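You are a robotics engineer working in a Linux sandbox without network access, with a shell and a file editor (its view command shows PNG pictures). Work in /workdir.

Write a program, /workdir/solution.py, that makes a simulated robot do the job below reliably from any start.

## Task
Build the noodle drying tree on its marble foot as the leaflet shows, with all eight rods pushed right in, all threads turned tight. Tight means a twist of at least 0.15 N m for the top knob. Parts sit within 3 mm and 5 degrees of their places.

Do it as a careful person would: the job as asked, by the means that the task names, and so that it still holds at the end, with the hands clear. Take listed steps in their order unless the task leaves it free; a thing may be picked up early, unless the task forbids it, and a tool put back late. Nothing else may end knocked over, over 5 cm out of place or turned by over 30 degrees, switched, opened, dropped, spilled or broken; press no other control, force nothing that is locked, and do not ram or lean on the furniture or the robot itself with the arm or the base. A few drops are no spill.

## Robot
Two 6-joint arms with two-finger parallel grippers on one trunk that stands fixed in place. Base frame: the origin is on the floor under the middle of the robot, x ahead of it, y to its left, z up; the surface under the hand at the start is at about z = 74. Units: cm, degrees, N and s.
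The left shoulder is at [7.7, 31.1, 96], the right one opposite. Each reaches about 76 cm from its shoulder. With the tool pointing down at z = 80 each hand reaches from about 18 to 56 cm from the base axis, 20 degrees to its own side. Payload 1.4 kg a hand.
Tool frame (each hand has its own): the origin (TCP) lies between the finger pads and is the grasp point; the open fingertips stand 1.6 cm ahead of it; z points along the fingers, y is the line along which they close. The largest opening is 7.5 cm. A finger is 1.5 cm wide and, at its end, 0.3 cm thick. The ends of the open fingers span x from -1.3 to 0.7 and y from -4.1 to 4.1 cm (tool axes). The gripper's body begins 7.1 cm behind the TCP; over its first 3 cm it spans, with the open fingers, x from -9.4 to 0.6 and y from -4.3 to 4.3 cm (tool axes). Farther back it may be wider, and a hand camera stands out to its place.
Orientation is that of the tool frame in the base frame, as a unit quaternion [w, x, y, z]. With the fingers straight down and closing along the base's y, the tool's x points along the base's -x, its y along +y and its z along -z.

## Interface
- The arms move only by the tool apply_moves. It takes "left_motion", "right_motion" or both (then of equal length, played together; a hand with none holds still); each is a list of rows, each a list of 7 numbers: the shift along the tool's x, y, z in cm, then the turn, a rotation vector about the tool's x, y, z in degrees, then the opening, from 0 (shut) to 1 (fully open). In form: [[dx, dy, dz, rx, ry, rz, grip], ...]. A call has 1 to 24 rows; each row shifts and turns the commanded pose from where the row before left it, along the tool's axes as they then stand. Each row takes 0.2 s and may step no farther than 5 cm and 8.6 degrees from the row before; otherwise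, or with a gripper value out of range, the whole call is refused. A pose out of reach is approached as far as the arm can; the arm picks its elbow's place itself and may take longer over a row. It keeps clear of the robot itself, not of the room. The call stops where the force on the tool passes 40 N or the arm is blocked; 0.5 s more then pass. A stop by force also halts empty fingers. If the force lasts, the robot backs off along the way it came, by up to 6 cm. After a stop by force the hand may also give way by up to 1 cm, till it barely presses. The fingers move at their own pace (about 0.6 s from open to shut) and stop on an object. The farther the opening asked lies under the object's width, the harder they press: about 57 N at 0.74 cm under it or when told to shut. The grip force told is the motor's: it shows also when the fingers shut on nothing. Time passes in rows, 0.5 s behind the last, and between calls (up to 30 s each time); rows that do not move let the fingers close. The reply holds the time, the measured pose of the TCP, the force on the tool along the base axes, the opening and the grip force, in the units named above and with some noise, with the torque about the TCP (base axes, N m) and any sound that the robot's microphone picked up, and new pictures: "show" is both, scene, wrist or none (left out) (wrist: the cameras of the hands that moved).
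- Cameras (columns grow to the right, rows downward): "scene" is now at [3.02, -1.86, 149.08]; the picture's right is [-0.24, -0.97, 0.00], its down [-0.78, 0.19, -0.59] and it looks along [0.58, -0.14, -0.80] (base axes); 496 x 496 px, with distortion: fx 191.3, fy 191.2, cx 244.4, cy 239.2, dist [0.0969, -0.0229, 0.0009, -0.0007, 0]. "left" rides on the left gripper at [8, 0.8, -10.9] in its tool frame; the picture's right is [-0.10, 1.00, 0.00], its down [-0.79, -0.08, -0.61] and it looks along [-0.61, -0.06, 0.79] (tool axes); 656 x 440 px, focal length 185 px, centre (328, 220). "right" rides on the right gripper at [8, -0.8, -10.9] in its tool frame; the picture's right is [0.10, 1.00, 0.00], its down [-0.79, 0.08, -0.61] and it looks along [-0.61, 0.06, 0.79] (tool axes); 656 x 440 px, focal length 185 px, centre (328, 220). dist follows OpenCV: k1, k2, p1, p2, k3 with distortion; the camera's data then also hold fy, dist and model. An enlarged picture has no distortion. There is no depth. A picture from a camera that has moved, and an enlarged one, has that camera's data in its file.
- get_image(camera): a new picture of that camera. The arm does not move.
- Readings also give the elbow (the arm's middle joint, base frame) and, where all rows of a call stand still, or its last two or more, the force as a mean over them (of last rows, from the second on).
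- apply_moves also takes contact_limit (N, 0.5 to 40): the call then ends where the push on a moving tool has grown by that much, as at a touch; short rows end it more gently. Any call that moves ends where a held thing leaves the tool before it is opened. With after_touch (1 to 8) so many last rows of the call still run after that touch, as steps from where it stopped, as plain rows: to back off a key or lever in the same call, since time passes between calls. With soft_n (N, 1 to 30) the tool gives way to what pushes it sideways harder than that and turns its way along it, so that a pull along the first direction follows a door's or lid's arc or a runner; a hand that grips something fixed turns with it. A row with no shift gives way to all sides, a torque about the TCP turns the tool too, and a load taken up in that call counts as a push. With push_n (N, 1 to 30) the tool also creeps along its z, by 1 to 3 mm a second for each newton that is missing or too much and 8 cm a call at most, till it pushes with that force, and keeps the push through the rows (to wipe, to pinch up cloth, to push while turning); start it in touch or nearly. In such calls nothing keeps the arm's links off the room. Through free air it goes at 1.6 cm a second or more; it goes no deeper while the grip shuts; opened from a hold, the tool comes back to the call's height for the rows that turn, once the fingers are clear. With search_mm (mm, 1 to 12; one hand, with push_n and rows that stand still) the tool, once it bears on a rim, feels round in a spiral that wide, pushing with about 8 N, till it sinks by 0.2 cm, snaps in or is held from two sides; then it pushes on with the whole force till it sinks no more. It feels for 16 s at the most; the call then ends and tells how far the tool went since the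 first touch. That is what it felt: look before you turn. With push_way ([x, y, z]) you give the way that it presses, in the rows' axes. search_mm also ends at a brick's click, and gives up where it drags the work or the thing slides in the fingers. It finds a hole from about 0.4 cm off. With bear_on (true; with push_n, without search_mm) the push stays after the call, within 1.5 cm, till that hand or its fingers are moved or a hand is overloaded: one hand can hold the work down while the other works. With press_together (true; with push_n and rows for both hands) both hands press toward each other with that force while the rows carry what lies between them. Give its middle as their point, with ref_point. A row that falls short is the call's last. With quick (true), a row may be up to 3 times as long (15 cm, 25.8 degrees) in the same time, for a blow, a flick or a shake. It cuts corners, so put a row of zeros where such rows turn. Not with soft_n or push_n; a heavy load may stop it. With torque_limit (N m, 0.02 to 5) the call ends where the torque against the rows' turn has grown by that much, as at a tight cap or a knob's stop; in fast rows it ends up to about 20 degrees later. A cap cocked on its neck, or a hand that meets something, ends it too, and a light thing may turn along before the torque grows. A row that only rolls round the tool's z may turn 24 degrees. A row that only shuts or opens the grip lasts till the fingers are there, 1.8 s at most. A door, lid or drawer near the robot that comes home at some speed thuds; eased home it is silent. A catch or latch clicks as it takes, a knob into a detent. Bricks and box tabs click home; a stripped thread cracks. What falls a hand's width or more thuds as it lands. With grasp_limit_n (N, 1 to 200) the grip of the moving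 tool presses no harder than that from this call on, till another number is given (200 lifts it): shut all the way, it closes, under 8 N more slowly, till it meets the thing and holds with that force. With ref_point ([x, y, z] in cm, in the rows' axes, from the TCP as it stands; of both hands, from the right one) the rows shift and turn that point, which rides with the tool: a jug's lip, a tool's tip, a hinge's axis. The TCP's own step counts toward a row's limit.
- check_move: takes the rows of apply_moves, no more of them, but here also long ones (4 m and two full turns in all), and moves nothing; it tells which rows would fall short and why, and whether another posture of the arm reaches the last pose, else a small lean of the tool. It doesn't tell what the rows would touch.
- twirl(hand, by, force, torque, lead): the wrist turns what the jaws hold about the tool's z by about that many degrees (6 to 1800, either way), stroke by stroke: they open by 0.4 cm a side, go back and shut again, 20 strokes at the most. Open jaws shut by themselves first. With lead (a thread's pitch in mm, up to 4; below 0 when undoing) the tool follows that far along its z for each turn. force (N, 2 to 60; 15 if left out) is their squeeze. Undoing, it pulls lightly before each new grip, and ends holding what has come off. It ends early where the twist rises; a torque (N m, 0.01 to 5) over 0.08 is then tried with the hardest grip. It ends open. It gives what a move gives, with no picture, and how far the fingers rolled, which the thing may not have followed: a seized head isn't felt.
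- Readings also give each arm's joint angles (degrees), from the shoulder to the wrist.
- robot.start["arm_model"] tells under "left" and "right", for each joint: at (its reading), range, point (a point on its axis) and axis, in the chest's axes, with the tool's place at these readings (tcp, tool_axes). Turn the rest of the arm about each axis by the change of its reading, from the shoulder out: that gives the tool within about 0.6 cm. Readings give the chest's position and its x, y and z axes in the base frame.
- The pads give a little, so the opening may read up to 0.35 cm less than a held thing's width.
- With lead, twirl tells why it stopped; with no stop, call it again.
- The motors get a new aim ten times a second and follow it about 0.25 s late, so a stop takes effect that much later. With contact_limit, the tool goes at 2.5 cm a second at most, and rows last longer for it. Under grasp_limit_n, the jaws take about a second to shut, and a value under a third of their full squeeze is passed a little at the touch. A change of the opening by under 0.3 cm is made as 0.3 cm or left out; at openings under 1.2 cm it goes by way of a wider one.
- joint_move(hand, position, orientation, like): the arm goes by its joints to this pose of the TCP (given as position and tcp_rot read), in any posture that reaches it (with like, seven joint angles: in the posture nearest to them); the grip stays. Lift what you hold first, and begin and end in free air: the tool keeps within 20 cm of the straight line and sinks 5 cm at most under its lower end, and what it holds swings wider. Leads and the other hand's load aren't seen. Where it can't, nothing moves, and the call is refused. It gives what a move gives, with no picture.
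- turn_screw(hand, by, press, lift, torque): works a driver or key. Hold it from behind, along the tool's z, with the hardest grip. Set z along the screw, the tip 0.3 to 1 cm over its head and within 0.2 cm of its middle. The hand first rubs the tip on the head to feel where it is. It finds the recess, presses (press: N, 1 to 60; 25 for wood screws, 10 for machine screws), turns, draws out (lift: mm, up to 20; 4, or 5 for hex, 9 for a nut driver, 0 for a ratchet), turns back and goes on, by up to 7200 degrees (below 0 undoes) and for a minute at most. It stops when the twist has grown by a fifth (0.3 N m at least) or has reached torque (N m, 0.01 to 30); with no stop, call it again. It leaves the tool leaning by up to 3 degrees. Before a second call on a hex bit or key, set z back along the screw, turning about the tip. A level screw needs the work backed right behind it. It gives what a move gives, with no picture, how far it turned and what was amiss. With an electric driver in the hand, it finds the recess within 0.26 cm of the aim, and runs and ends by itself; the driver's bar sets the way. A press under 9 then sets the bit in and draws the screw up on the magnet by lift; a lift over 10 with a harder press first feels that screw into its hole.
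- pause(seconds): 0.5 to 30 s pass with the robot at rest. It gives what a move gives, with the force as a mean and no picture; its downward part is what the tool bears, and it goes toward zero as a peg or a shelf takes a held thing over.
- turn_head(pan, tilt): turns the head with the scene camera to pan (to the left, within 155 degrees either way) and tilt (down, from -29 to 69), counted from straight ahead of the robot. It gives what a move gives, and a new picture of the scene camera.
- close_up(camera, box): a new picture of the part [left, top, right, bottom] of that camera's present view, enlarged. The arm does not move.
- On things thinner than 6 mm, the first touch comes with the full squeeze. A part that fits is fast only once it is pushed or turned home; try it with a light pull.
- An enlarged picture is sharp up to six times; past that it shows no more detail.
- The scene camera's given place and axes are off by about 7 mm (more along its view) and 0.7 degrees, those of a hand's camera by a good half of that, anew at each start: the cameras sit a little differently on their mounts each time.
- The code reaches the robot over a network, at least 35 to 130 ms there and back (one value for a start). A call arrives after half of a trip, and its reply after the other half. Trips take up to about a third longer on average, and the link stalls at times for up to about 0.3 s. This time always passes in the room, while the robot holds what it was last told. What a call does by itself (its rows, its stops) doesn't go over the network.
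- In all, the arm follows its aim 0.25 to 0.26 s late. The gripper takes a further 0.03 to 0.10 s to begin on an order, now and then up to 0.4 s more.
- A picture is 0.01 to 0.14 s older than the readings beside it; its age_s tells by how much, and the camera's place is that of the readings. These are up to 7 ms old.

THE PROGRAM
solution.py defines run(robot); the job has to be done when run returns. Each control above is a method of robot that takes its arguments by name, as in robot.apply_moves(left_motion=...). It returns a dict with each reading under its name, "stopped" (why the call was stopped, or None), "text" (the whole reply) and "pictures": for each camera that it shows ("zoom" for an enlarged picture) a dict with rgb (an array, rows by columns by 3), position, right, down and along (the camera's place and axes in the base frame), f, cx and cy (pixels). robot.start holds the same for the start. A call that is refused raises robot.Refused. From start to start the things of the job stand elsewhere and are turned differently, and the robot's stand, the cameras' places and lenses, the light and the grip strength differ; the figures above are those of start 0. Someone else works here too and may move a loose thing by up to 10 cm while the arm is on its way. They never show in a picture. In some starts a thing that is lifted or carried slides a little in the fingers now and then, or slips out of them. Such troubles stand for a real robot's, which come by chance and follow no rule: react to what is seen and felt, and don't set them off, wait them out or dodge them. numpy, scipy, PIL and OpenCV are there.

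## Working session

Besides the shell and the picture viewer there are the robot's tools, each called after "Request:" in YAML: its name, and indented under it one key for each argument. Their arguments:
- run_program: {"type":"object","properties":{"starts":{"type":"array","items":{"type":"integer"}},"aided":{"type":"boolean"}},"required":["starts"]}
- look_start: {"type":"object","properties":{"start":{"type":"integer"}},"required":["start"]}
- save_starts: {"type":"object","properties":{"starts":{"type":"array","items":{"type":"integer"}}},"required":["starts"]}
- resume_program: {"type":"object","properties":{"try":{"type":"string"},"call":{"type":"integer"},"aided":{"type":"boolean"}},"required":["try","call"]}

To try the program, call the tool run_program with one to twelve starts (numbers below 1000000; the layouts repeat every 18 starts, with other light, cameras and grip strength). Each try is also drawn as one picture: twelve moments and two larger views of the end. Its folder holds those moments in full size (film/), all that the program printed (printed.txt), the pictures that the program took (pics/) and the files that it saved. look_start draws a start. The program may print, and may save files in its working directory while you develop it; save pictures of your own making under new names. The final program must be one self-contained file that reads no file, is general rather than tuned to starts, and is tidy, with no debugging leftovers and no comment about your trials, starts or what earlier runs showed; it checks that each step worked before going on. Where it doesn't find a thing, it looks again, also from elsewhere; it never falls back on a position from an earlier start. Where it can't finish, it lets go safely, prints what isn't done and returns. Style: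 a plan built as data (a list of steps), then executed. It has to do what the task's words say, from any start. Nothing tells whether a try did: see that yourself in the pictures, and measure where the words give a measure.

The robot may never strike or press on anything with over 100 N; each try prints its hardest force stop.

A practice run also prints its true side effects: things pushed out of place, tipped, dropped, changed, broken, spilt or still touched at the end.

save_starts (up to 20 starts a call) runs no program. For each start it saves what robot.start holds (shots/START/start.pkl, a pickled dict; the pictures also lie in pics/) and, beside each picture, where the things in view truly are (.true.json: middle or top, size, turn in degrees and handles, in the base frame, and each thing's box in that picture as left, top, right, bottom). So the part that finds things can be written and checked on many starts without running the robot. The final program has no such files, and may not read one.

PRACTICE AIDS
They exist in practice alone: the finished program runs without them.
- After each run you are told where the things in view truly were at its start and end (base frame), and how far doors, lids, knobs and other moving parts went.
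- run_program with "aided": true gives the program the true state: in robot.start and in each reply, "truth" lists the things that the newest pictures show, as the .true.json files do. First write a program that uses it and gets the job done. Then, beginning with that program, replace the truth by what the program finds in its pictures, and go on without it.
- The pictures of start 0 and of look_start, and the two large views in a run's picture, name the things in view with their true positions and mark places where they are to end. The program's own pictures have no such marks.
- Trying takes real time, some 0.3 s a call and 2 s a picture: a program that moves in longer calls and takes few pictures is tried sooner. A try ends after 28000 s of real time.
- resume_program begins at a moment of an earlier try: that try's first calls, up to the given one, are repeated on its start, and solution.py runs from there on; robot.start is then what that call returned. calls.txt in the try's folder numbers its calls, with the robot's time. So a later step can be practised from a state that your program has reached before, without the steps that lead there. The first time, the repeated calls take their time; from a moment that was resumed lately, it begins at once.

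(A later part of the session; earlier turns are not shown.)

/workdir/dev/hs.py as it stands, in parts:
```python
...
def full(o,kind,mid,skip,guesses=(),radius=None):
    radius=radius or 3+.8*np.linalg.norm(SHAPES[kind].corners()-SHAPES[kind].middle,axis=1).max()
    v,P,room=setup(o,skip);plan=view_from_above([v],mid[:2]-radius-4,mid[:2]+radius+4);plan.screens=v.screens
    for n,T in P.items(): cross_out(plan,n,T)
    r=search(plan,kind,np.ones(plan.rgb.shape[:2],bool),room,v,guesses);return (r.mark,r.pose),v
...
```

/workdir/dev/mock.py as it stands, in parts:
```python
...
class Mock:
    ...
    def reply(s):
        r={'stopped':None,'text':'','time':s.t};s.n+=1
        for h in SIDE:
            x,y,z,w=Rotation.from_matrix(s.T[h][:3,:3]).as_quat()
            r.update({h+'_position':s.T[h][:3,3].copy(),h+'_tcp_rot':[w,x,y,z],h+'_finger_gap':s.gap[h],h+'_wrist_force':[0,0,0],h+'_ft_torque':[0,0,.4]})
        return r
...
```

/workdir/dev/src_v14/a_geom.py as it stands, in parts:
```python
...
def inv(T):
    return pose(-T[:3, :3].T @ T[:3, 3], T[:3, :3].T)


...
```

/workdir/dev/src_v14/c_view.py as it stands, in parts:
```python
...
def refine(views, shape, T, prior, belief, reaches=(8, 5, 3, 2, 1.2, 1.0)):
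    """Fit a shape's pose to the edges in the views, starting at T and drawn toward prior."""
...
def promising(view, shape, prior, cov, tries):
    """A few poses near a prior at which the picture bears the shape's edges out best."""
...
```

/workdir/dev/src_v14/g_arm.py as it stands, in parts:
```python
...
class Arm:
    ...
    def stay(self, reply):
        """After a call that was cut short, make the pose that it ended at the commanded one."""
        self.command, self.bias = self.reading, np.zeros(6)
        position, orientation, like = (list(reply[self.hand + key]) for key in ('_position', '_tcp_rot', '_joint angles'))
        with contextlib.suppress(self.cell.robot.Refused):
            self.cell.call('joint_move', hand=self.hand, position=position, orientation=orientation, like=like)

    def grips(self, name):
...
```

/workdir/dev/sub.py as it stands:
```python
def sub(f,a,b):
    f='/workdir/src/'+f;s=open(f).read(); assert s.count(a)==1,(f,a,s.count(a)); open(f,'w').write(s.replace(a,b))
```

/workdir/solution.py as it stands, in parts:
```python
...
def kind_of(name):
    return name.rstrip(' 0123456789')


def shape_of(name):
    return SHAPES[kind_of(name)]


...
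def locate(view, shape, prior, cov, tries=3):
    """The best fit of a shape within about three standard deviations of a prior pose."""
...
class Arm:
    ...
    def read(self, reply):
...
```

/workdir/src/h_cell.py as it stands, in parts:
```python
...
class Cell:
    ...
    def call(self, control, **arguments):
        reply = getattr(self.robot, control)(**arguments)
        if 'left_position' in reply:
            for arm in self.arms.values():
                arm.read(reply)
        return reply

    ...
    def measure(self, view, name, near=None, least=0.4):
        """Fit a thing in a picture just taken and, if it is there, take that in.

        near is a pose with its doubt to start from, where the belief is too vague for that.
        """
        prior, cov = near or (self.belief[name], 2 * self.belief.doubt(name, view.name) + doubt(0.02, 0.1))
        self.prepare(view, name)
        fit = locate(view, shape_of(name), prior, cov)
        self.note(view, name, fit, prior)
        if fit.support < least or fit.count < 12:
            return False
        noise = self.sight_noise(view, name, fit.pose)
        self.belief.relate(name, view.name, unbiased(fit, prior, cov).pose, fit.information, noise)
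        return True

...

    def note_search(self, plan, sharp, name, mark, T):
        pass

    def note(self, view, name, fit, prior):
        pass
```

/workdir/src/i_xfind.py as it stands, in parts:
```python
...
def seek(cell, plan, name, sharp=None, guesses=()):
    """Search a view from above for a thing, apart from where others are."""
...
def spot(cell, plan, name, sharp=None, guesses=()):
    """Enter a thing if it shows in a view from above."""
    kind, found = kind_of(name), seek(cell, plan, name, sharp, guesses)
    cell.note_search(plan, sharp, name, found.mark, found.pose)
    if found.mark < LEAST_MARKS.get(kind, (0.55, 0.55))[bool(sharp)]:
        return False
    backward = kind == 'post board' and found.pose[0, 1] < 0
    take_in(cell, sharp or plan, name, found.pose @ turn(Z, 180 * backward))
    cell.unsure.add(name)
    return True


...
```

```bash
cd /workdir; python3 - <<'E'
exec(open('/workdir/dev/sub.py').read())
sub('h_cell.py','''
    def note_search(self, plan, sharp, name, mark, T):
        pass

    def note(self, view, name, fit, prior):
        pass
''','')
sub('h_cell.py','        self.note(view, name, fit, prior)\n','')
sub('i_xfind.py','    cell.note_search(plan, sharp, name, found.mark, found.pose)\n','')
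E
cat > dev/mk.sh <<'E'
#!/bin/bash
# usage: mk.sh files...  -> solution.py = head + src + files ; mk.sh /dev/null gives the final program
cd /workdir
( cat dev/head.py; for f in src/*.py; do echo; echo; cat $f; done ) > solution.py
if [ "$1" != /dev/null ]; then
python3 - <<'P'
s=open('/workdir/solution.py').read()
for a,b in (("        fit = locate(view, shape_of(name), prior, cov)\n","        self.note(view, name, fit, prior)\n"),
            ("    kind, found = kind_of(name), seek(cell, plan, name, sharp, guesses)\n","    cell.note_search(plan, sharp, name, found.mark, found.pose)\n")):
    assert s.count(a)==1,a
    s=s.replace(a,a+b)
open('/workdir/solution.py','w').write(s)
P
( echo; cat "$@" ) >> solution.py
fi
python3 -m py_compile solution.py
E
dev/mk.sh /dev/null; awk 'length>120{print FILENAME":"FNR": "length}' src/*.py dev/head.py; python3 -m pyflakes solution.py 2>&1 | head; cat dev/head.py; cat src/m_screw.py
```

```text
src/b_shape.py:186: 121
src/c_view.py:224: 121
src/g_arm.py:123: 122
python3.13: No module named pyflakes
import contextlib
import functools
import itertools
from dataclasses import dataclass, field

import cv2
import numpy as np
from scipy.optimize import least_squares
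from scipy.spatial import ConvexHull, KDTree
from scipy.spatial.distance import cdist
from scipy.spatial.transform import Rotation
# ---------------------------------------------------------------- screwing the knob on

PITCH, THREAD = 0.12, 0.7    # in cm: a turn, and all of the thread
SNUG, TIGHT = 0.07, 0.25     # N m beyond what the motors tell while the knob runs free
SQUEEZE, MOST_SQUEEZE = 19, 36


@dataclass
class Swing:
    """A stroke of an arm about an upright axis: its clockwise degrees, where it starts, the grasp."""
    span: int
    start: int
    arm: Arm
    grasp: np.ndarray


def longest_swing(cell, arm, axis, grasp, heights):
    """The longest stroke that an arm can make with a grasp, at each of these heights."""
    reach, free = Reach(cell, arm, 'knob'), np.ones(72, bool)
    for height in heights:
        poses = [axis @ shift(z=height) @ turn(Z, 5 * k) @ grasp for k in range(72)]
        free &= np.array([arm.spare(T) > 6 for T in poses])
        free &= reach.body.clearances([joints_for(arm.hand, T) for T in poses], reach.room) > 1.0
    best, count = (0, 0), 0
    for k, flag in enumerate(np.r_[free, free]):
        count = count + 1 if flag else 0
        best = max(best, (count, k))
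    return Swing(5 * (best[0] - 1), 5 * best[1], arm, grasp)


class Screwing(Fitting):
    """The knob is set on the stud and turned, stroke by stroke, with the hand swinging round it.

    The squeeze is kept so low that the fingers would slip before the twist could harm the thread.
    """

    def __init__(self, *arguments):
        super().__init__(*arguments)
        self.swing, self.twists = None, [0.0]

    def choose_twin(self):
        swing = longest_swing(self.cell, self.arm, self.seat, inv(self.arm.grip), (THREAD, self.step.stroke + 2.5))
        self.swing = Swing(max(swing.span, 0), 0, self.arm, swing.grasp)
        return turn(Z, swing.start) if self.swing.span else super().choose_twin()

    def slide_home(self):
        """Start the thread under a light push."""
        rest(self.helper)
        close_on(self.arm, self.name, SQUEEZE)
        span = self.swing.span
        self.push([self.at(THREAD, turn(Z, -a)) for a in np.linspace(0, span, 2 + span // 7)], 2)
        return self.height() < THREAD + 0.2

    def hand_at(self, height, degrees):
        return self.seat @ shift(z=max(height, 0)) @ turn(Z, self.swing.start - degrees) @ self.swing.grasp

    def stroke_angle(self):
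        """How far into its stroke the hand is."""
        middle = self.swing.span / 2
        return middle - rotvec(self.arm.tool @ inv(self.hand_at(0, middle)))[2]

    def sweep(self, height, degrees):
        """Swing the hand round the stud to an angle of its stroke."""
        begin = self.stroke_angle()
        angles = np.linspace(begin, degrees, 2 + int(abs(degrees - begin) / 7.2))[1:]
        self.arm.move(*(self.hand_at(height, a) for a in angles))

    def draw_back(self, height):
        self.arm.set_gap(gap_for(self.name))
        self.sweep(height, self.swing.span / 2)
        self.arm.glide(self.arm.tool @ shift(z=-RETREAT))

    def let_go(self):
        self.swing.grasp = inv(self.arm.grip)
        self.arm.move(self.arm.tool)
        self.arm.release(self.step.base)
        self.draw_back(THREAD)

    def twist(self):
        """The twist with which the knob holds against the hand, less what the joints' friction shows."""
        arm = self.arm
        self.twists.append((arm.torque + np.cross(arm.tool[:3, 3] - self.seat[:3, 3], arm.force) / 100)[2])
        return self.twists[-1] - np.clip(np.median(self.twists), 0, 0.1)

    def take_hold(self, height):
        """Bring the hand that can make the longest strokes round the knob."""
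        grasps = [shift(z=2.1) @ aimed((0, 0, 0), 0, lean) @ shift(x=0.3) for lean in (50, 40, 60, 70)]
        swings = [longest_swing(self.cell, arm, self.seat, grasp, (0, THREAD))
                  for grasp in grasps for arm in (self.arm, self.helper)]
        self.swing = max(swings, key=lambda swing: swing.span + 15 * (swing.arm is self.arm))
        self.arm = arm = self.swing.arm
        rest(self.helper)
        arm.opening = gap_for(self.name) / OPEN
        arm.travel(self.hand_at(height, self.swing.span / 2) @ shift(z=-RETREAT))
        self.look(arm.camera)
        arm.glide(self.hand_at(height, self.swing.span / 2))
        arm.bias = np.zeros(6)

    def stroke(self, height, angles, squeeze, enough):
        """Turn the knob from angle to angle till it holds with enough twist; gives the last twist."""
        self.sweep(height, angles[0])
        close_on(self.arm, self.name, squeeze)
        for degrees in angles[1:]:
            self.sweep(height, degrees)
            twist = self.twist() if self.arm.grips(self.name) else 2 * SNUG
            if twist > enough or not self.arm.grips(self.name):
                break
        self.arm.set_gap(gap_for(self.name) - 0.7)
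        return twist

    def tighten(self, height):
        """Run the knob down in long strokes, and tighten it in short ones; tell whether it came tight."""
        self.take_hold(height)
        span, twist, squeeze, tight = self.swing.span, 0.0, SQUEEZE, False
        while not tight and squeeze < MOST_SQUEEZE:
            if twist > SNUG:
                squeeze += 3
                twist = self.stroke(height, span / 2 + np.arange(-21, 22, 7), squeeze, TIGHT)
                tight = twist > TIGHT
            else:
                twist = self.stroke(height, np.linspace(0, span, 2 + span // 30), squeeze, SNUG)
                height -= PITCH * self.stroke_angle() / 360
                squeeze += 2 * (height < -0.2)
        self.draw_back(height)
        return tight

    def finish(self):
        height = self.check(THREAD, 0)
        for rounds in range(3):
            tight = self.tighten(min(height, THREAD))
            self.bring_helper()
            height = self.check(0, THREAD)
            if tight and height < self.leeway(rounds):
                return
        raise Missing('the knob did not come tight')
```

```bash
cd /workdir; cat src/b_shape.py src/c_view.py
```

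```text
# ---------------------------------------------------------------- shapes

class Convex:
    """The convex hull of some points, as planes."""

    def __init__(self, points):
        self.points = np.asarray(points, float)
        planes = np.unique(ConvexHull(self.points).equations.round(6), axis=0)
        self.normals, self.offsets = planes[:, :3], planes[:, 3]
        self.low, self.high = self.points.min(axis=0), self.points.max(axis=0)

    def hides(self, points, eye, grow):
        """Which of the points it hides from the eye, when grown by so much."""
        start = points @ self.normals.T + self.offsets - grow
        rate = (eye - points) @ self.normals.T
        cross = -start / np.where(np.abs(rate) < 1e-9, 1e-9, rate)
        enter = np.where(rate < 0, cross, 0).max(axis=1)
        leave = np.where(rate >= 0, cross, 1).min(axis=1)
        return np.maximum(enter, 0) < np.minimum(leave, 1)

    def distance(self, points):
        return (points @ self.normals.T + self.offsets).max(axis=-1)


def square(side, centre=(0, 0), degrees=0.0):
    corners = [level(degrees + 45 + 90 * k)[:2] * side / np.sqrt(2) for k in range(4)]
    return np.array(corners) + centre


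def circle(radius, count=16):
    return np.array([level(360 * k / count)[:2] * radius for k in range(count)])


def at_height(outline, z):
    return np.column_stack([outline, np.full(len(outline), float(z))])


def block(xs, ys, zs):
    return Convex(list(itertools.product(xs, ys, zs)))


class Shape:
    """A rigid thing as the cameras see it: points on its edges, round flanks, solid pieces."""

    def __init__(self, spacing=0.15, bare=False):
        self.spacing, self.bare = spacing, bare
        self.edges, self.creased = np.zeros((0, 4, 3)), np.zeros(0, bool)
        self.flanks = np.zeros((0, 3))
        self.solids, self.core, self.slabs, self.bore = [], None, [], None

    def add(self, rows, sharp=True):
        """Take in edge points as rows of point, tangent and the normals of the two faces."""
        self.edges = np.concatenate([self.edges, rows])
        self.creased = np.r_[self.creased, [sharp and row[2] @ row[3] < 0.85 for row in rows]]
        return self

    def edge(self, a, b, face, other_face):
        count = max(2, int(norm(b - a) / self.spacing))
        self.add([[a + (b - a) * (k + 0.5) / count, unit(b - a), unit(face), unit(other_face)]
                  for k in range(count)])

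    def prism(self, outline, low, high, ends=(True, True), hollow=False):
        """The edges of an upright prism, or of a hole of that form."""
        for a, b, c in zip(outline, np.roll(outline, -1, 0), np.roll(outline, -2, 0)):
            bottom, top = at_height([a, b, c], low), at_height([a, b, c], high)
            side, following = np.cross(np.diff(top, axis=0), Z) * (-1 if hollow else 1)
            if high > low:
                self.edge(bottom[1], top[1], side, following)
            if ends[0]:
                self.edge(bottom[0], bottom[1], side, -Z)
            if ends[1]:
                self.edge(top[0], top[1], side, Z)
        return self

    def tower(self, profile):
        """A square body about z from (side, height) points."""
        rings = [at_height(square(side), z) for side, z in profile]
        bands = [np.cross(np.roll(a, -1, 0) - a, b - a) for a, b in zip(rings, rings[1:])]
        faces = [[-Z] * 4] + bands + [[Z] * 4]
        for k, ring in enumerate(rings):
            for j in range(4):
                self.edge(ring[j], ring[(j + 1) % 4], faces[k][j], faces[k + 1][j])
        for a, b, band in zip(rings, rings[1:], bands):
            if b[0, 2] > a[0, 2]:
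                self.solids.append(Convex(np.vstack([a, b])))
                for j in range(4):
                    self.edge(a[j], b[j], band[j - 1], band[j])
        return self

    def solid(self, outline, low, high):
        self.solids.append(Convex(np.vstack([at_height(outline, low), at_height(outline, high)])))
        return self

    def walls(self, outline, hole, low, high):
        """Solid pieces between an outline and a square hole in it."""
        self.bore = Convex(np.vstack([at_height(hole, low), at_height(hole, high)]))
        for a, b in zip(hole, np.roll(hole, -1, 0)):
            out = unit(a + b - 2 * hole.mean(axis=0))
            depth = (outline - a) @ out
            points = list(outline[depth > 0])
            for p, q, u, v in zip(outline, np.roll(outline, -1, 0), depth, np.roll(depth, -1)):
                if u * v < 0:
                    points.append(p + (q - p) * u / (u - v))
            self.solid(np.array(points), low, high)
        return self

    def ring(self, T, radius, slopes, sharp=True):
        """A circular edge about T's z between two faces, given as (outward, upward) normals."""
        rows, count = [], max(28, int(6 * radius / self.spacing))
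        for k in range(count):
            out = level(360 * k / count)
            faces = [unit(out * r + Z * z) for r, z in slopes]
            rows.append(np.array([out * radius, np.cross(Z, out), *faces]) @ T[:3, :3].T)
            rows[-1][0] += T[:3, 3]
        return self.add(rows, sharp)

    def lathe(self, profile, rims=()):
        """A round body about z from (radius, height) points, with sharp edges at the named ones."""
        profile = np.array(profile, float)
        steps = np.diff(profile, axis=0)
        faces = [(0, -1)] + [(dz, -dr) for dr, dz in steps] + [(0, 1)]
        for k, (r, z) in enumerate(profile):
            self.ring(shift(z=z), r, faces[k:k + 2], k in rims)
        for (r, z), (dr, dz) in zip(profile, steps):
            if dz > 0:
                count = max(1, int(dz / self.spacing))
                part = (np.arange(count) + 0.5) / count
                rows = np.column_stack([r + dr * part, z + dz * part, np.full(count, dr / dz)])
                self.flanks = np.vstack([self.flanks, rows])
                self.solids.append(Convex(np.vstack([at_height(circle(r), z),
                                                     at_height(circle(r + dr), z + dz)])))
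        return self

    def slab(self, x, y, halves, top):
        """Note a flat top on which things may lie."""
        self.slabs.append((shift(x, y, top), halves))
        return self

    def outline(self, eye):
        """Points and tangents of the edges that face an eye given in the shape's own frame."""
        points, tangents, first, second = self.edges.transpose(1, 0, 2)
        sight = unit(eye - points)
        facing = np.sort([(sight * first).sum(1), (sight * second).sum(1)], axis=0)
        shown = (facing[1] > 0) & ((facing[0] <= 0) | ((facing[0] > 0.1) & self.creased))
        points, tangents = [points[shown]], [tangents[shown]]
        radius, height, slope = self.flanks.T
        cosine = (radius + slope * (eye[2] - height)) / max(norm(eye[:2]), 1e-6)
        real = np.abs(cosine) < 0.97
        for side in (-1, 1):
            phi = np.arctan2(eye[1], eye[0]) + side * np.arccos(cosine[real])
            out = np.column_stack([np.cos(phi), np.sin(phi), 0 * phi])
            points.append(out * radius[real, None] + height[real, None] * Z)
            tangents.append(unit(out * slope[real, None] + Z))
        return np.vstack(points), np.vstack(tangents)

    def showing(self, T, eye):
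        """The part of that outline which the shape at T does not hide itself."""
        points, tangents = self.outline(apply(inv(T), eye))
        keep = slice(None) if self.bare else ~self.hides(T, apply(T, points), eye, -0.015)
        return points[keep], tangents[keep]

    def hides(self, T, points, eye, grow):
        back = inv(T)
        points, eye = apply(back, points), apply(back, eye)
        hidden, sights = np.zeros(len(points), bool), unit(points - eye)
        for solid in self.solids:
            aside = np.linalg.norm(np.cross(sights, (solid.low + solid.high) / 2 - eye), axis=1)
            near = aside < norm(solid.high - solid.low) / 2 + 2 * abs(grow)
            if near.any():
                hidden[near] |= solid.hides(points[near], eye, grow)
        return hidden

    def lit(self, T, points, eye):
        """Which of the shape's own points are not seen through its bore, where it is too dark."""
        return ~self.bore.hides(points, apply(inv(T), eye), -0.02) if self.bore else np.ones(len(points), bool)

    def corners(self):
        return np.vstack([solid.points for solid in self.solids])

    def filling(self):
        """Points inside the piece that has the thing's colour."""
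        solids, rng = self.core or self.solids, np.random.default_rng(0)
        sizes = np.array([norm(solid.high - solid.low) for solid in solids])
        picks = [solids[k].points for k in rng.choice(len(solids), 50, p=sizes / sizes.sum())]
        return np.array([rng.dirichlet(np.full(len(p), 1.5 / len(p))) @ p * 0.85 + 0.15 * p.mean(axis=0) for p in picks])

    def middle(self):
        points = np.vstack([solid.points for solid in self.core or self.solids])
        return (points.min(axis=0) + points.max(axis=0)) / 2
# ---------------------------------------------------------------- pictures and edge fitting

DIRECTIONS, SURE = 12, 255
# Hue and its leeway in degrees, least and most saturation, most brightness.
COLOURS = {'red': (0, 13, 0.45, 1, 1), 'brown': (19, 13, 0.3, 1, 0.82), 'wood': (39, 23, 0.1, 1, 1),
           'blue': (222, 34, 0.16, 1, 1), 'green': (128, 45, 0.08, 1, 1), 'pale': (0, 180, 0, 0.33, 1)}
TABLE_COLOUR = np.array([0.81, 1.0, 0.83])


def direction_of(normals):
    return np.round(np.arctan2(normals[:, 1], normals[:, 0]) / np.pi * DIRECTIONS).astype(int) % DIRECTIONS


class View:
    """A picture, the pose of its camera and the things that may stand in its way."""

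    def __init__(self, picture, camera, name=None, gains=1.0):
        self.rgb, self.gains = np.ascontiguousarray(picture['rgb']), gains
        self.f, self.centre = picture['f'], np.array([picture['cx'], picture['cy']]) - 0.5
        self.camera, self.name, self.screens, self.crossed = camera, name, [], set()
        self.size = np.array(self.rgb.shape[1::-1])
        self.bend, self.slopes, self.maps, self.tints = np.eye(4), {}, {}, {}
        self.blanked = np.zeros(self.rgb.shape[:2], bool)

    def project(self, points):
        local = apply(inv(self.camera), points)
        return local[..., :2] / np.maximum(local[..., 2:], 0.5) * self.f + self.centre

    def ray(self, pixel):
        local = np.concatenate([(pixel - self.centre) / self.f, np.ones_like(pixel[..., :1])], -1)
        return unit(local @ self.camera[:3, :3].T)

    def at_level(self, pixel, z):
        ray, eye = self.ray(np.asarray(pixel, float)), self.camera[:3, 3]
        return eye + ray * (z - eye[2]) / ray[..., 2:]

    def inside(self, pixels, margin=3):
        return np.all((pixels > margin) & (pixels < self.size - 1 - margin), axis=-1)

    def slope(self, blur):
        """The picture's gradients along columns and rows, in lightness and two colour axes."""
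        if blur not in self.slopes:
            smooth = cv2.GaussianBlur(self.rgb.astype(np.float32), (0, 0), blur)
            mix = np.array([[0.33, 0.34, 0.33], [0.9, -0.9, 0], [0.4, 0.4, -0.8]], np.float32)
            tones = np.log(smooth + 35) @ mix.T * (100 * blur)
            self.slopes[blur] = [cv2.Sobel(tones, -1, *order, scale=1 / 8)
                                 for order in ((1, 0), (0, 1))]
        return self.slopes[blur]

    def strength(self, pixels, normals, blur, along=(0,)):
        """How clearly an edge with the given normal runs through each pixel (rows of pixels)."""
        nx, ny = normals[..., 0, None], normals[..., 1, None]
        tangents = normals[..., ::-1] * (-1, 1)
        gx = gy = 0
        for step in along:
            at = (pixels + tangents * step).astype(np.float32)
            columns, rows = (cv2.remap(s, at, None, cv2.INTER_LINEAR) for s in self.slope(blur))
            gx, gy = gx + columns / len(along), gy + rows / len(along)
        across = np.linalg.norm(gx * nx + gy * ny, axis=-1)
        return np.maximum(across - np.linalg.norm(gy * nx - gx * ny, axis=-1), 0)

    def evidence(self, reach):
        """For each direction of normals: how surely, up to SURE, a sharp edge runs within reach of each pixel."""
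        if reach in self.maps:
            return self.maps[reach]
        if reach:
            disc = cv2.getStructuringElement(cv2.MORPH_ELLIPSE, (2 * reach + 1,) * 2)
            maps = np.array([cv2.blur(cv2.dilate(m, disc), (reach | 1,) * 2) for m in self.evidence(0)])
        else:
            (gx, gy), maps = self.slope(1.0), []
            for k in range(DIRECTIONS):
                nx, ny = map(float, level(180 * k / DIRECTIONS)[:2])
                ys, xs = np.mgrid[-4:5, -4:5]
                line = np.maximum(1 - np.abs(xs * nx + ys * ny), 0) * (np.hypot(xs, ys) < 4.5)
                across, along = (np.sqrt(cv2.transform(cv2.filter2D(g, -1, line / line.sum()) ** 2, np.ones((1, 3))))
                                 for g in (cv2.addWeighted(gx, nx, gy, ny, 0), cv2.addWeighted(gy, nx, gx, -ny, 0)))
                ridges = cv2.morphologyEx(np.maximum(across - along, 0), cv2.MORPH_TOPHAT, np.ones((7, 7)))
                maps.append(ridges ** 2)
            grain = max(1.3 ** 2, 12 * float(np.percentile([m[::5, ::5] for m in maps], 80)))
            maps = np.array([np.uint8(SURE * m / (m + grain) + 0.5) for m in maps])
        self.maps[reach] = maps
        return maps

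    def blank(self, mask, directions=None):
        """Leave a part of the picture, or its edges of some directions, out of further searches."""
        self.maps = {0: self.evidence(0)}
        for k in range(DIRECTIONS) if directions is None else directions:
            self.maps[0][k % DIRECTIONS][mask] = round(0.3 * SURE)
        self.blanked |= mask & (directions is None)

    def tint(self, colour):
        """Where the picture has a colour."""
        if colour not in self.tints:
            balanced = np.minimum(cv2.blur(self.rgb, (3, 3)) * np.float32(self.gains / 255), 1)
            hue, saturation, brightness = cv2.split(cv2.cvtColor(balanced, cv2.COLOR_RGB2HSV))
            middle, width, least, most, brightest = COLOURS[colour]
            mask = (np.abs(wrap(hue - middle)) <= width) & (brightness <= brightest)
            mask &= (saturation >= least) & (saturation <= most)
            self.tints[colour] = mask & ~(self.tint('green') & (saturation > 0.15)) if colour == 'pale' else mask
        return self.tints[colour]

    def hidden(self, points):
        hidden = np.zeros(len(points), bool)
        for screen, place, grow in self.screens:
            hidden |= screen.hides(place, points, self.camera[:3, 3], grow)
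        return hidden

    def visible(self, shape, T):
        """The edge points of a shape at T that show in this picture, with their tangents."""
        points, tangents = shape.showing(T, self.camera[:3, 3])
        keep = self.inside(self.project(apply(T, points)))
        keep[keep] = ~self.hidden(apply(T, points[keep]))
        return points[keep], tangents[keep]

    def trace(self, T, points, tangents):
        """Pixels of edge points and the edges' normals there."""
        pixels = self.project(apply(T, points))
        run = unit(self.project(apply(T, points + 0.01 * tangents)) - pixels)
        return pixels, run[:, ::-1] * (1, -1)

    def rates(self, T, points, normals):
        """Pixels that edge points move along their normals for each unit of a nudge of T."""
        world = apply(T, points)
        local = apply(inv(self.camera), world)
        push = np.column_stack([normals, -(normals * local[:, :2]).sum(1) / local[:, 2]])
        push = (push * self.f / local[:, 2:]) @ self.camera[:3, :3].T
        return np.hstack([push, np.radians(np.cross(world - T[:3, 3], push))])


def nearest_edges(view, pixels, normals, reach):
    """Distance along each normal to the likeliest edge, and a weight for it."""
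    span = int(np.ceil(2.5 * reach)) + 1
    steps = np.arange(-span, span + 1.0)
    lines = pixels[:, None] + normals[:, None] * steps[:, None]
    blur = 1.0 if reach < 5 else 1.8
    power = view.strength(lines, normals[:, None], blur, (-2, 0, 2))
    left, mid, right = power[:, :-2], power[:, 1:-1], power[:, 2:]
    peak = (mid > left) & (mid >= right)
    place = steps[1:-1] + 0.5 * (left - right) / np.minimum(left - 2 * mid + right, -1e-6) * peak
    weight = peak * mid ** 2 / (mid ** 2 + 2.0 ** 2)
    liking = weight * mid ** 0.3 * np.exp(-0.5 * (place / reach) ** 2)
    rows, best = np.arange(len(pixels)), liking.argmax(axis=1)
    return place[rows, best], weight[rows, best]


@dataclass
class Fit:
    pose: np.ndarray
    information: np.ndarray
    support: float
    count: int


def refine(views, shape, T, prior, belief, reaches=(8, 5, 3, 2, 1.2, 1.0)):
    """Fit a shape's pose to the edges in the views, starting at T and drawn toward prior."""
    information, support, count = np.zeros((6, 6)), 0.0, 0
    for reach in reaches:
        rates, gaps, weights = [], [], []
        for view in views:
            points, tangents = view.visible(shape, T)
            if len(points):
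                pixels, normals = view.trace(T, points, tangents)
                gap, weight = nearest_edges(view, pixels, normals, reach)
                rates.append(view.rates(T, points, normals))
                gaps.append(gap)
                weights.append(weight)
        if not rates:
            return Fit(T, np.zeros((6, 6)), 0.0, 0)
        rates, gaps, weights = np.vstack(rates), np.concatenate(gaps), np.concatenate(weights)
        step, drift, count = np.zeros(6), offset(T, prior), len(gaps)
        for _ in range(4):
            trust = weights / (1 + ((gaps - rates @ step) / (0.7 * reach)) ** 2) ** 2
            scaled = rates * (trust * min(0.25, 25 / count) / (0.5 * reach) ** 2)[:, None]
            information = scaled.T @ rates
            step = np.linalg.solve(information + belief, scaled.T @ gaps - belief @ drift)
        T = nudged(T, step)
        support = float(np.mean(weights * np.exp(-0.5 * ((gaps - rates @ step) / 1.2) ** 2)))
    return Fit(T, information, support, count)


def spread(count, most):
    return np.linspace(0, count - 1, min(count, most)).astype(int)


def promising(view, shape, prior, cov, tries):
    """A few poses near a prior at which the picture bears the shape's edges out best."""
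    points, tangents = view.visible(shape, prior)
    some = spread(len(points), 120)
    normals = view.trace(prior, points[some], tangents[some])[1]
    rates, arms = view.rates(prior, points[some], normals), points[some] @ prior[:3, :3].T
    metric, belief, rng = rates.T @ rates / len(some), np.linalg.inv(cov), np.random.default_rng(0)
    width = np.sqrt(np.trace(metric @ cov))
    if width < 1.5:
        return [prior]

    def scores(nudges, reach):
        turns = Rotation.from_rotvec(nudges[:, 3:], degrees=True).as_matrix()
        pixels = view.project(arms @ turns.transpose(0, 2, 1) + (prior[:3, 3] + nudges[:, None, :3]))
        columns, rows = np.clip(np.round(pixels).astype(int), 0, view.size - 1).transpose(2, 0, 1)
        found = view.evidence(reach)[direction_of(normals), rows, columns].mean(axis=1) / SURE
        return found - 0.003 * ((nudges @ belief) * nudges).sum(axis=1)

    def best_apart(nudges, reach, count):
        nudges, kept = nudges[np.argsort(-scores(nudges, reach))[:1000]], []
        while len(nudges) and len(kept) < count:
            kept.append(nudges[0])
            nudges = nudges[(((nudges - nudges[0]) @ metric) * (nudges - nudges[0])).sum(axis=1) > reach ** 2]
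        return np.array(kept)

    reaches = [reach for reach in (10, 5, 3, 2) if reach < max(width / 1.5, 2.5)]
    nudges = rng.multivariate_normal(np.zeros(6), 1.7 * cov, 4000)
    for wider, reach in zip(reaches, reaches[1:] + [1]):
        kept = best_apart(nudges, wider, 6 * wider)
        near = rng.multivariate_normal(np.zeros(6), np.linalg.inv(2 * belief + 4 * metric / wider ** 2), 100)
        nudges = (kept[:, None] + np.vstack([near, np.zeros(6)])).reshape(-1, 6)
    return [nudged(prior, d) for d in best_apart(nudges, 1, tries)]


def locate(view, shape, prior, cov, tries=3):
    """The best fit of a shape within about three standard deviations of a prior pose."""
    if len(view.visible(shape, prior)[0]) < 8:
        return Fit(prior, np.zeros((6, 6)), 0.0, 0)
    belief = np.linalg.inv(cov)
    fits = [refine([view], shape, T, prior, belief, (3, 2, 1.2, 1.0)) for T in promising(view, shape, prior, cov, tries)]
    return max(fits, key=lambda f: f.support - 0.003 * offset(f.pose, prior) @ belief @ offset(f.pose, prior))


def unbiased(fit, prior, cov):
    """The fit with the prior's pull taken out, for a filter that holds that prior itself."""
    pull = np.linalg.solve(cov, offset(fit.pose, prior))
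    step = np.linalg.solve(fit.information + 0.05 * np.linalg.inv(cov), pull)
    return Fit(nudged(fit.pose, step), fit.information, fit.support, fit.count)
```

```bash
cd /workdir; cat src/c_wfind.py; cat dev/judge.py
```

```text
# ---------------------------------------------------------------- finding things in a picture

SCALE = 12.0    # pixels to the cm in a view from above
# For each kind: its colour, and how it may lie as (tilt, spins about its own axis, span of headings).
SLIGHT_SPINS = tuple(range(0, 90, 6))
HUB_LIES = [(0, (0,), 90), (16, SLIGHT_SPINS, 360), (90, (0, 45), 180)]
LOOKS = {'post board': ('wood', [(0, (0,), 180)]), 'rod board': ('wood', [(0, (0,), 180)]),
         'leaflet': ('pale', [(0, (0,), 120)]), 'foot': ('pale', [(0, (0,), 360)]),
         'stick': ('blue', [(90, (0,), 360)]), 'post': ('wood', [(90, (0,), 360)]),
         'dark hub': ('brown', HUB_LIES), 'red hub': ('red', HUB_LIES),
         'spacer': ('wood', [(0, (0,), 90), (25, SLIGHT_SPINS[::2], 360), (90, (0,), 180), (70, (0,), 360)]),
         'knob': ('brown', [(0, (0,), 1), (25, (0,), 360), (78, (0,), 360), (140, (0,), 360), (180, (0,), 1)]),
         'rod': ('wood', [(90, (0,), 180)])}
# How a part may lean on something else after a fall.
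HUB_LEANS = [(tilt, (0, 45), 360) for tilt in (32, 46, 60, 75)]
LEANS = {'dark hub': HUB_LEANS, 'red hub': HUB_LEANS, 'post': [(90, (20, 70), 360), (90, (45,), 360)],
         'spacer': [(48, (0,), 360), (90, (18, 72), 180), (90, (36, 54), 180)],
         'knob': [(tilt, (0,), 360) for tilt in (55, 100, 120, 160)]}
LENGTHS = {'stick': STICK_LENGTH, 'post': POST_LENGTH, 'rod': ROD_LENGTH}
BOARDS = ('post board', 'rod board')
STANDING = ('foot', *BOARDS, 'leaflet')


def view_from_above(views, low, high):
    """Pictures from one viewpoint, joined into one that looks straight down on a part of the table."""
    eye = views[0].camera[:3, 3]
    size = np.round((np.asarray(high) - low) * SCALE).astype(int)[::-1]
    picture = {'rgb': np.zeros((size[1], size[0], 3), np.uint8), 'f': SCALE * (eye[2] - TABLE),
               'cx': (high[1] - eye[1]) * SCALE, 'cy': (high[0] - eye[0]) * SCALE}
    plan = View(picture, frame(eye, -Z, -Y), views[0].name, views[0].gains)
    plan.bend, plan.blanked[:] = inv(views[0].camera) @ plan.camera, True
    for view in views:
        lenses = [np.array([[v.f, 0, v.centre[0]], [0, v.f, v.centre[1]], [0, 0, 1]]) for v in (view, plan)]
        warp = lenses[1] @ plan.bend[:3, :3].T @ np.linalg.inv(lenses[0])
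        seen = cv2.warpPerspective(np.ones(view.rgb.shape[:2], np.uint8), warp, size, flags=cv2.INTER_NEAREST)
        seen = cv2.erode(seen, np.ones((9, 9))) > 0
        smooth = cv2.GaussianBlur(view.rgb, (0, 0), max(0.1, 0.4 * (view.f / plan.f - 1)))
        plan.rgb[seen], plan.blanked[seen] = cv2.warpPerspective(smooth, warp, size, flags=cv2.INTER_CUBIC)[seen], False
    return plan


def filled(view, polygons, grow=0):
    """A mask of the convex hulls of some groups of pixels."""
    mask = np.zeros(view.rgb.shape[:2], np.uint8)
    for pixels in polygons:
        cv2.fillConvexPoly(mask, cv2.convexHull(np.clip(np.round(pixels), -1e4, 1e4).astype(np.int32)), 1)
    return cv2.dilate(mask, np.ones((2 * grow + 1,) * 2)) > 0


def table_top(view, outlines=()):
    """The mask of the green table with all that lies on it, taking in some outlines known to be there."""
    green = cv2.morphologyEx(view.tint('green').astype(np.uint8), cv2.MORPH_OPEN, np.ones((25, 25)))
    pixels = np.vstack([np.argwhere(green[::4, ::4])[:, ::-1] * 4, *map(view.project, outlines)])
    return filled(view, [pixels] if len(pixels) else [])


def footprint(view, name, T, grow):
    return filled(view, [view.project(apply(T, solid.points)) for solid in shape_of(name).solids], grow)


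def cross_out(view, name, T):
    """Blank what a known thing accounts for; where parts may lie on it, only its rims."""
    if not shape_of(name).slabs:
        view.blank(footprint(view, name, T, 2))
    for top, halves in shape_of(name).slabs:
        rim = apply(T @ top, at_height(square(2) * halves, 0))
        rim = view.project(np.stack([rim, at_height(rim[:, :2], TABLE)], axis=1))
        for sides in ((0, 1), (2, 3)), ((1, 2), (3, 0)):
            strips = [np.vstack([rim[a], rim[b]]) for a, b in sides]
            k = direction_of(strips[0][2:3] - strips[0][:1])[0] + DIRECTIONS // 2
            view.blank(filled(view, strips, 3), (k - 1, k, k + 1))


def candidates(view, kind, lie, colour, allowed, count):
    """Rough poses at which a thing, lying in one way, best matches edges and colour from above."""
    shape, (tilt, spins, span) = SHAPES[kind], lie
    corners = shape.corners() - shape.middle
    radius = min(np.linalg.norm(corners, axis=1).max(), 20)
    reach = 3 if radius < 6 else 4 if radius < 9 else 6
    step, stride = np.degrees(1.4 * reach / SCALE / radius), 2 * reach // 3
    if len(spins) > 2:
        turns = [rot(level(way) * tilt) @ rot(Z * spin) for way in range(0, span, 45) for spin in spins]
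    else:
        ways = np.arange(-span / 2, span / 2, step)
        turns = [rot(Z * way) @ rot(Y * tilt) @ rot(Z * spin) for way in ways for spin in spins]
    edges, tints = view.evidence(reach).reshape(-1), colour.astype(np.float32)
    patch = int(SCALE * (radius if kind in BOARDS else min(radius, 6)))
    near = cv2.blur(tints, (patch, patch)) > (0.08 if kind in ('stick', 'rod') else 0.3)
    spots = np.argwhere((allowed & near)[::stride, ::stride])[:, ::-1] * stride
    tiles = np.unique(spots // (0.25 * view.f), axis=0, return_inverse=True)[1].ravel()
    flat, eye, found = np.array([1, view.size[0]]), view.camera[:3, 3], []
    # A part may lie on a board; a big thing may seem nearer or farther while the camera's place is unsure.
    lifts = np.array([0, -1, 1]) * (eye[2] - TABLE) / 28 if kind in STANDING else [0.7]
    for here, R, lift in itertools.product([spots[tiles == tile] for tile in np.unique(tiles)], turns, lifts):
        height, centre = TABLE + lift - (corners @ R[2]).min(), here.mean(axis=0)
        T = pose(view.at_level(centre, height), R) @ pose(-shape.middle)
        inner = apply(T, shape.filling[shape.lit(T, shape.filling, eye)])
        fill = np.round(view.project(inner) - centre).astype(int) @ flat
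        share = tints.take((here @ flat)[:, None] + fill, mode='clip').mean(axis=1)
        here, share = here[share > 0.45], share[share > 0.45]
        if len(here):
            points, tangents = shape.showing(T, eye)
            lit = np.flatnonzero(shape.lit(T, points, eye))
            some = lit[spread(len(lit), 70)]
            pixels, normals = view.trace(T, points[some], tangents[some])
            rim = np.round(pixels - centre).astype(int) @ flat + direction_of(normals) * tints.size
            scores = edges.take((here @ flat)[:, None] + rim, mode='clip').mean(axis=1) * share ** 0.5
            place = view.at_level(here[scores.argmax()], height)
            found.append((scores.max(), pose(place, R) @ pose(-shape.middle)))
    found = [T for _, T in sorted(found, key=lambda f: -f[0])]
    elsewhere = [T for T in found[count:] if norm(apply(T, shape.middle) - apply(found[0], shape.middle)) > radius]
    return found[:count] + elsewhere[:count // 2]


def lowered(view, kind, T, room, onto_parts=False):
    """A pose moved along the line of sight till the thing rests on what is under it."""
    middle = apply(T, SHAPES[kind].middle)
    sight = unit(middle - view.camera[:3, 3])
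    shifts = np.arange(-4.5, 4, 0.05)[:, None] * sight / -sight[2]
    points = apply(T, part_points(kind))
    sunk = room.height(points[spread(len(points), 150)] + shifts[:, None]) < -0.3
    if onto_parts:
        ends = apply(T, np.outer((0, LENGTHS[kind]), Z))
        near = room.points[within(room.points, ends.min(axis=0), ends.max(axis=0), 4.5)]
        sunk |= from_segments(near[None], ends[0] + shifts, ends[1] + shifts) < 0.22
    return pose(shifts[max(0, sunk.argmax() - 6)]) @ T


def tipped(view, kind, T, room):
    """The pose of a long part that shows along the same line, tipped over whatever it lies across."""
    middle = apply(T, SHAPES[kind].middle)
    axis = unit(np.cross(T[:3, 2], middle - view.camera[:3, 3]))
    poses = [lowered(view, kind, pose(middle, rot(axis * tip)) @ pose(-middle) @ T, room, onto_parts=True)
             for tip in np.arange(-24, 24.1, 1.5)]
    return min(poses, key=lambda T: apply(T, SHAPES[kind].middle)[2])


def slid(view, kind, T):
    """The pose of a long part along the same line, either way round, that a picture bears out best."""
    ways = np.eye(4), shift(z=LENGTHS[kind]) @ turn(Y, 180)
    poses = [T @ way @ shift(z=z) for way in ways for z in np.arange(-3.6, 3.7, 0.12)]
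    return max(poses, key=lambda T: mark_for(view, kind, T)[0])


def lying_doubt(kind, T, across, height, tilt, yaw):
    """The doubt about a thing on the table, given for its middle."""
    carry = lever(-T[:3, :3] @ SHAPES[kind].middle)
    return carry @ doubt((across, across, height), (tilt, tilt, yaw)) @ carry.T


def lies_flat(T, degrees=5):
    return np.abs(T[2, :3]).max() > np.cos(np.radians(degrees))


def tilt_doubt(kind, T):
    return 0.4 if kind in STANDING else 1.5 if lies_flat(T, 2.5 if kind in LENGTHS else 5) else 6.0


def mark_for(view, kind, T):
    """How well edges and colour bear a pose out, from 0 to 1, and how many pixels of its edges show."""
    shape, eye = SHAPES[kind], view.camera[:3, 3]
    points, tangents = view.visible(shape, T)
    lit, inner = shape.lit(T, points, eye), apply(T, shape.filling[shape.lit(T, shape.filling, eye)])
    showing = view.inside(view.project(inner)) & ~view.hidden(inner)
    if lit.sum() < 12 or showing.mean() < 0.4:
        return 0.0, 0
    columns, rows = np.round(view.project(inner[showing])).astype(int).T
    share = np.mean(view.tint(LOOKS[kind][0])[rows, columns] & ~view.blanked[rows, columns])
    if kind not in STANDING:    # a piece of a part's outline is matched by much else
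        share *= (len(points) / len(shape.showing(T, eye)[0])) ** (2 if kind == 'rod' else 1)
    pixels, normals = view.trace(T, points[lit], tangents[lit])
    edges = view.evidence(0)[(direction_of(normals), *np.round(pixels).astype(int).T[::-1])] / SURE
    lengths = np.hypot(*(view.project(apply(T, points[lit] + shape.spacing * tangents[lit])) - pixels).T)
    return float(np.average(edges, weights=lengths) * share ** 0.5), lengths.sum()


@dataclass(order=True)
class Sighting:
    """A pose with its mark, and its rank among others for the same thing."""
    rank: float = -np.inf
    mark: float = 0.0
    pose: np.ndarray = field(default=None, compare=False)


def sighting(view, kind, T):
    """Fit a thing near a rough pose."""
    belief = np.linalg.inv(lying_doubt(kind, T, 0.4, 1.2 if kind in STANDING else 0.6, tilt_doubt(kind, T), 4))
    fineness = view.f / norm(T[:3, 3] - view.camera[:3, 3]) / SCALE * (2 if kind in STANDING else 1)
    reaches = [reach for reach in (12, 7, 4, 2.5) if reach < 5.5 * fineness] + [1.5, 1]
    T = refine([view], SHAPES[kind], T, T, belief, reaches).pose
    mark, length = mark_for(view, kind, T)
    plain = lies_flat(T) or kind == 'rod'
    return Sighting((mark - 0.35) * length ** 0.5 * (1 if plain else 0.85), mark, T)


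def search(plan, kind, allowed, room, sharp=None, guesses=()):
    """The best sighting of a kind of thing in a view from above.

    The poses are judged in the sharp view, if there is one, along with any guesses.
    """
    (tint, lies), view, best = LOOKS[kind], sharp or plan, Sighting()
    colour = plan.tint(tint) & ~plan.blanked
    for T in guesses:
        T = locate(view, SHAPES[kind], T, lying_doubt(kind, T, 0.5, 0.2, 1, 3)).pose
        best = max(best, sighting(view, kind, T))
    for lie in lies + LEANS.get(kind, []):
        if lie in lies or best.mark < (0.85 if sharp else 0.65):
            for T in candidates(plan, kind, lie, colour, allowed, 8 if len(lies) == 1 else 4):
                best = max(best, sighting(view, kind, T if kind in STANDING else lowered(plan, kind, T, room)))
    for _ in range(2 if kind in LENGTHS and best.mark > 0.3 else 0):
        for T in (best.pose, sighting(view, kind, tipped(view, kind, best.pose, room)).pose):
            best = max(best, sighting(view, kind, slid(view, kind, T)))
    return best
import sys,re,numpy as np
for line in sys.stdin:
    T=[(n.strip(),np.array(eval(p)),float(t)) for n,p,t in re.findall(r'([a-z ]+) middle (\[[^]]*\]), turned (-?[\d.]+)',line)]
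    if not T: continue
    D={n:(p,t) for n,p,t in T};f,ft=D['marble foot'];w=lambda a,m:(a+m/2)%m-m/2
    out=[f"{n[:6]} z{D[n][0][2]} xy{np.linalg.norm(D[n][0][:2]-f[:2]):.1f}" for n in('noodle post','dark hub','hub spacer','red hub','top knob') if n in D]
    print('; '.join(out))
    s=D['lifting stick'][0]-f;a=np.radians(ft);print('  stick',np.round([s[0]*np.cos(a)+s[1]*np.sin(a),-s[0]*np.sin(a)+s[1]*np.cos(a)],2),D['lifting stick'][0][2])
    c=D['noodle post'][0]
    print('  rods',' '.join(f"z{p[2]} r{np.linalg.norm((p-c)[:2]):.2f} t{w(t-ft-45*(p[2]>94),90):+.0f} |" for n,p,t in sorted(T,key=lambda x:x[1][2]) if n=='drying rod'))
```

```bash
cd /workdir; python3 - <<'E'
exec(open('/workdir/dev/sub.py').read())
sub('b_shape.py','''        return np.array([rng.dirichlet(np.full(len(p), 1.5 / len(p))) @ p * 0.85 + 0.15 * p.mean(axis=0) for p in picks])
''','''        return np.array([rng.dirichlet(np.full(len(p), 1.5 / len(p))) @ p * 0.85 + 0.15 * p.mean(axis=0)
                         for p in picks])
''')
sub('c_view.py','''    belief = np.linalg.inv(cov)
    fits = [refine([view], shape, T, prior, belief, (3, 2, 1.2, 1.0)) for T in promising(view, shape, prior, cov, tries)]
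''','''    belief, starts = np.linalg.inv(cov), promising(view, shape, prior, cov, tries)
    fits = [refine([view], shape, T, prior, belief, (3, 2, 1.2, 1.0)) for T in starts]
''')
sub('g_arm.py','''        position, orientation, like = (list(reply[self.hand + key]) for key in ('_position', '_tcp_rot', '_joint angles'))
        with contextlib.suppress(self.cell.robot.Refused):
            self.cell.call('joint_move', hand=self.hand, position=position, orientation=orientation, like=like)
''','''        keys = {'position': '_position', 'orientation': '_tcp_rot', 'like': '_joint angles'}
        here = {argument: list(reply[self.hand + key]) for argument, key in keys.items()}
        with contextlib.suppress(self.cell.robot.Refused):
            self.cell.call('joint_move', hand=self.hand, **here)
''')
E
cp -r src dev/src_v15; dev/mk.sh dev/e_common.py dev/e_dbg.py
```

```text
(no output)
```

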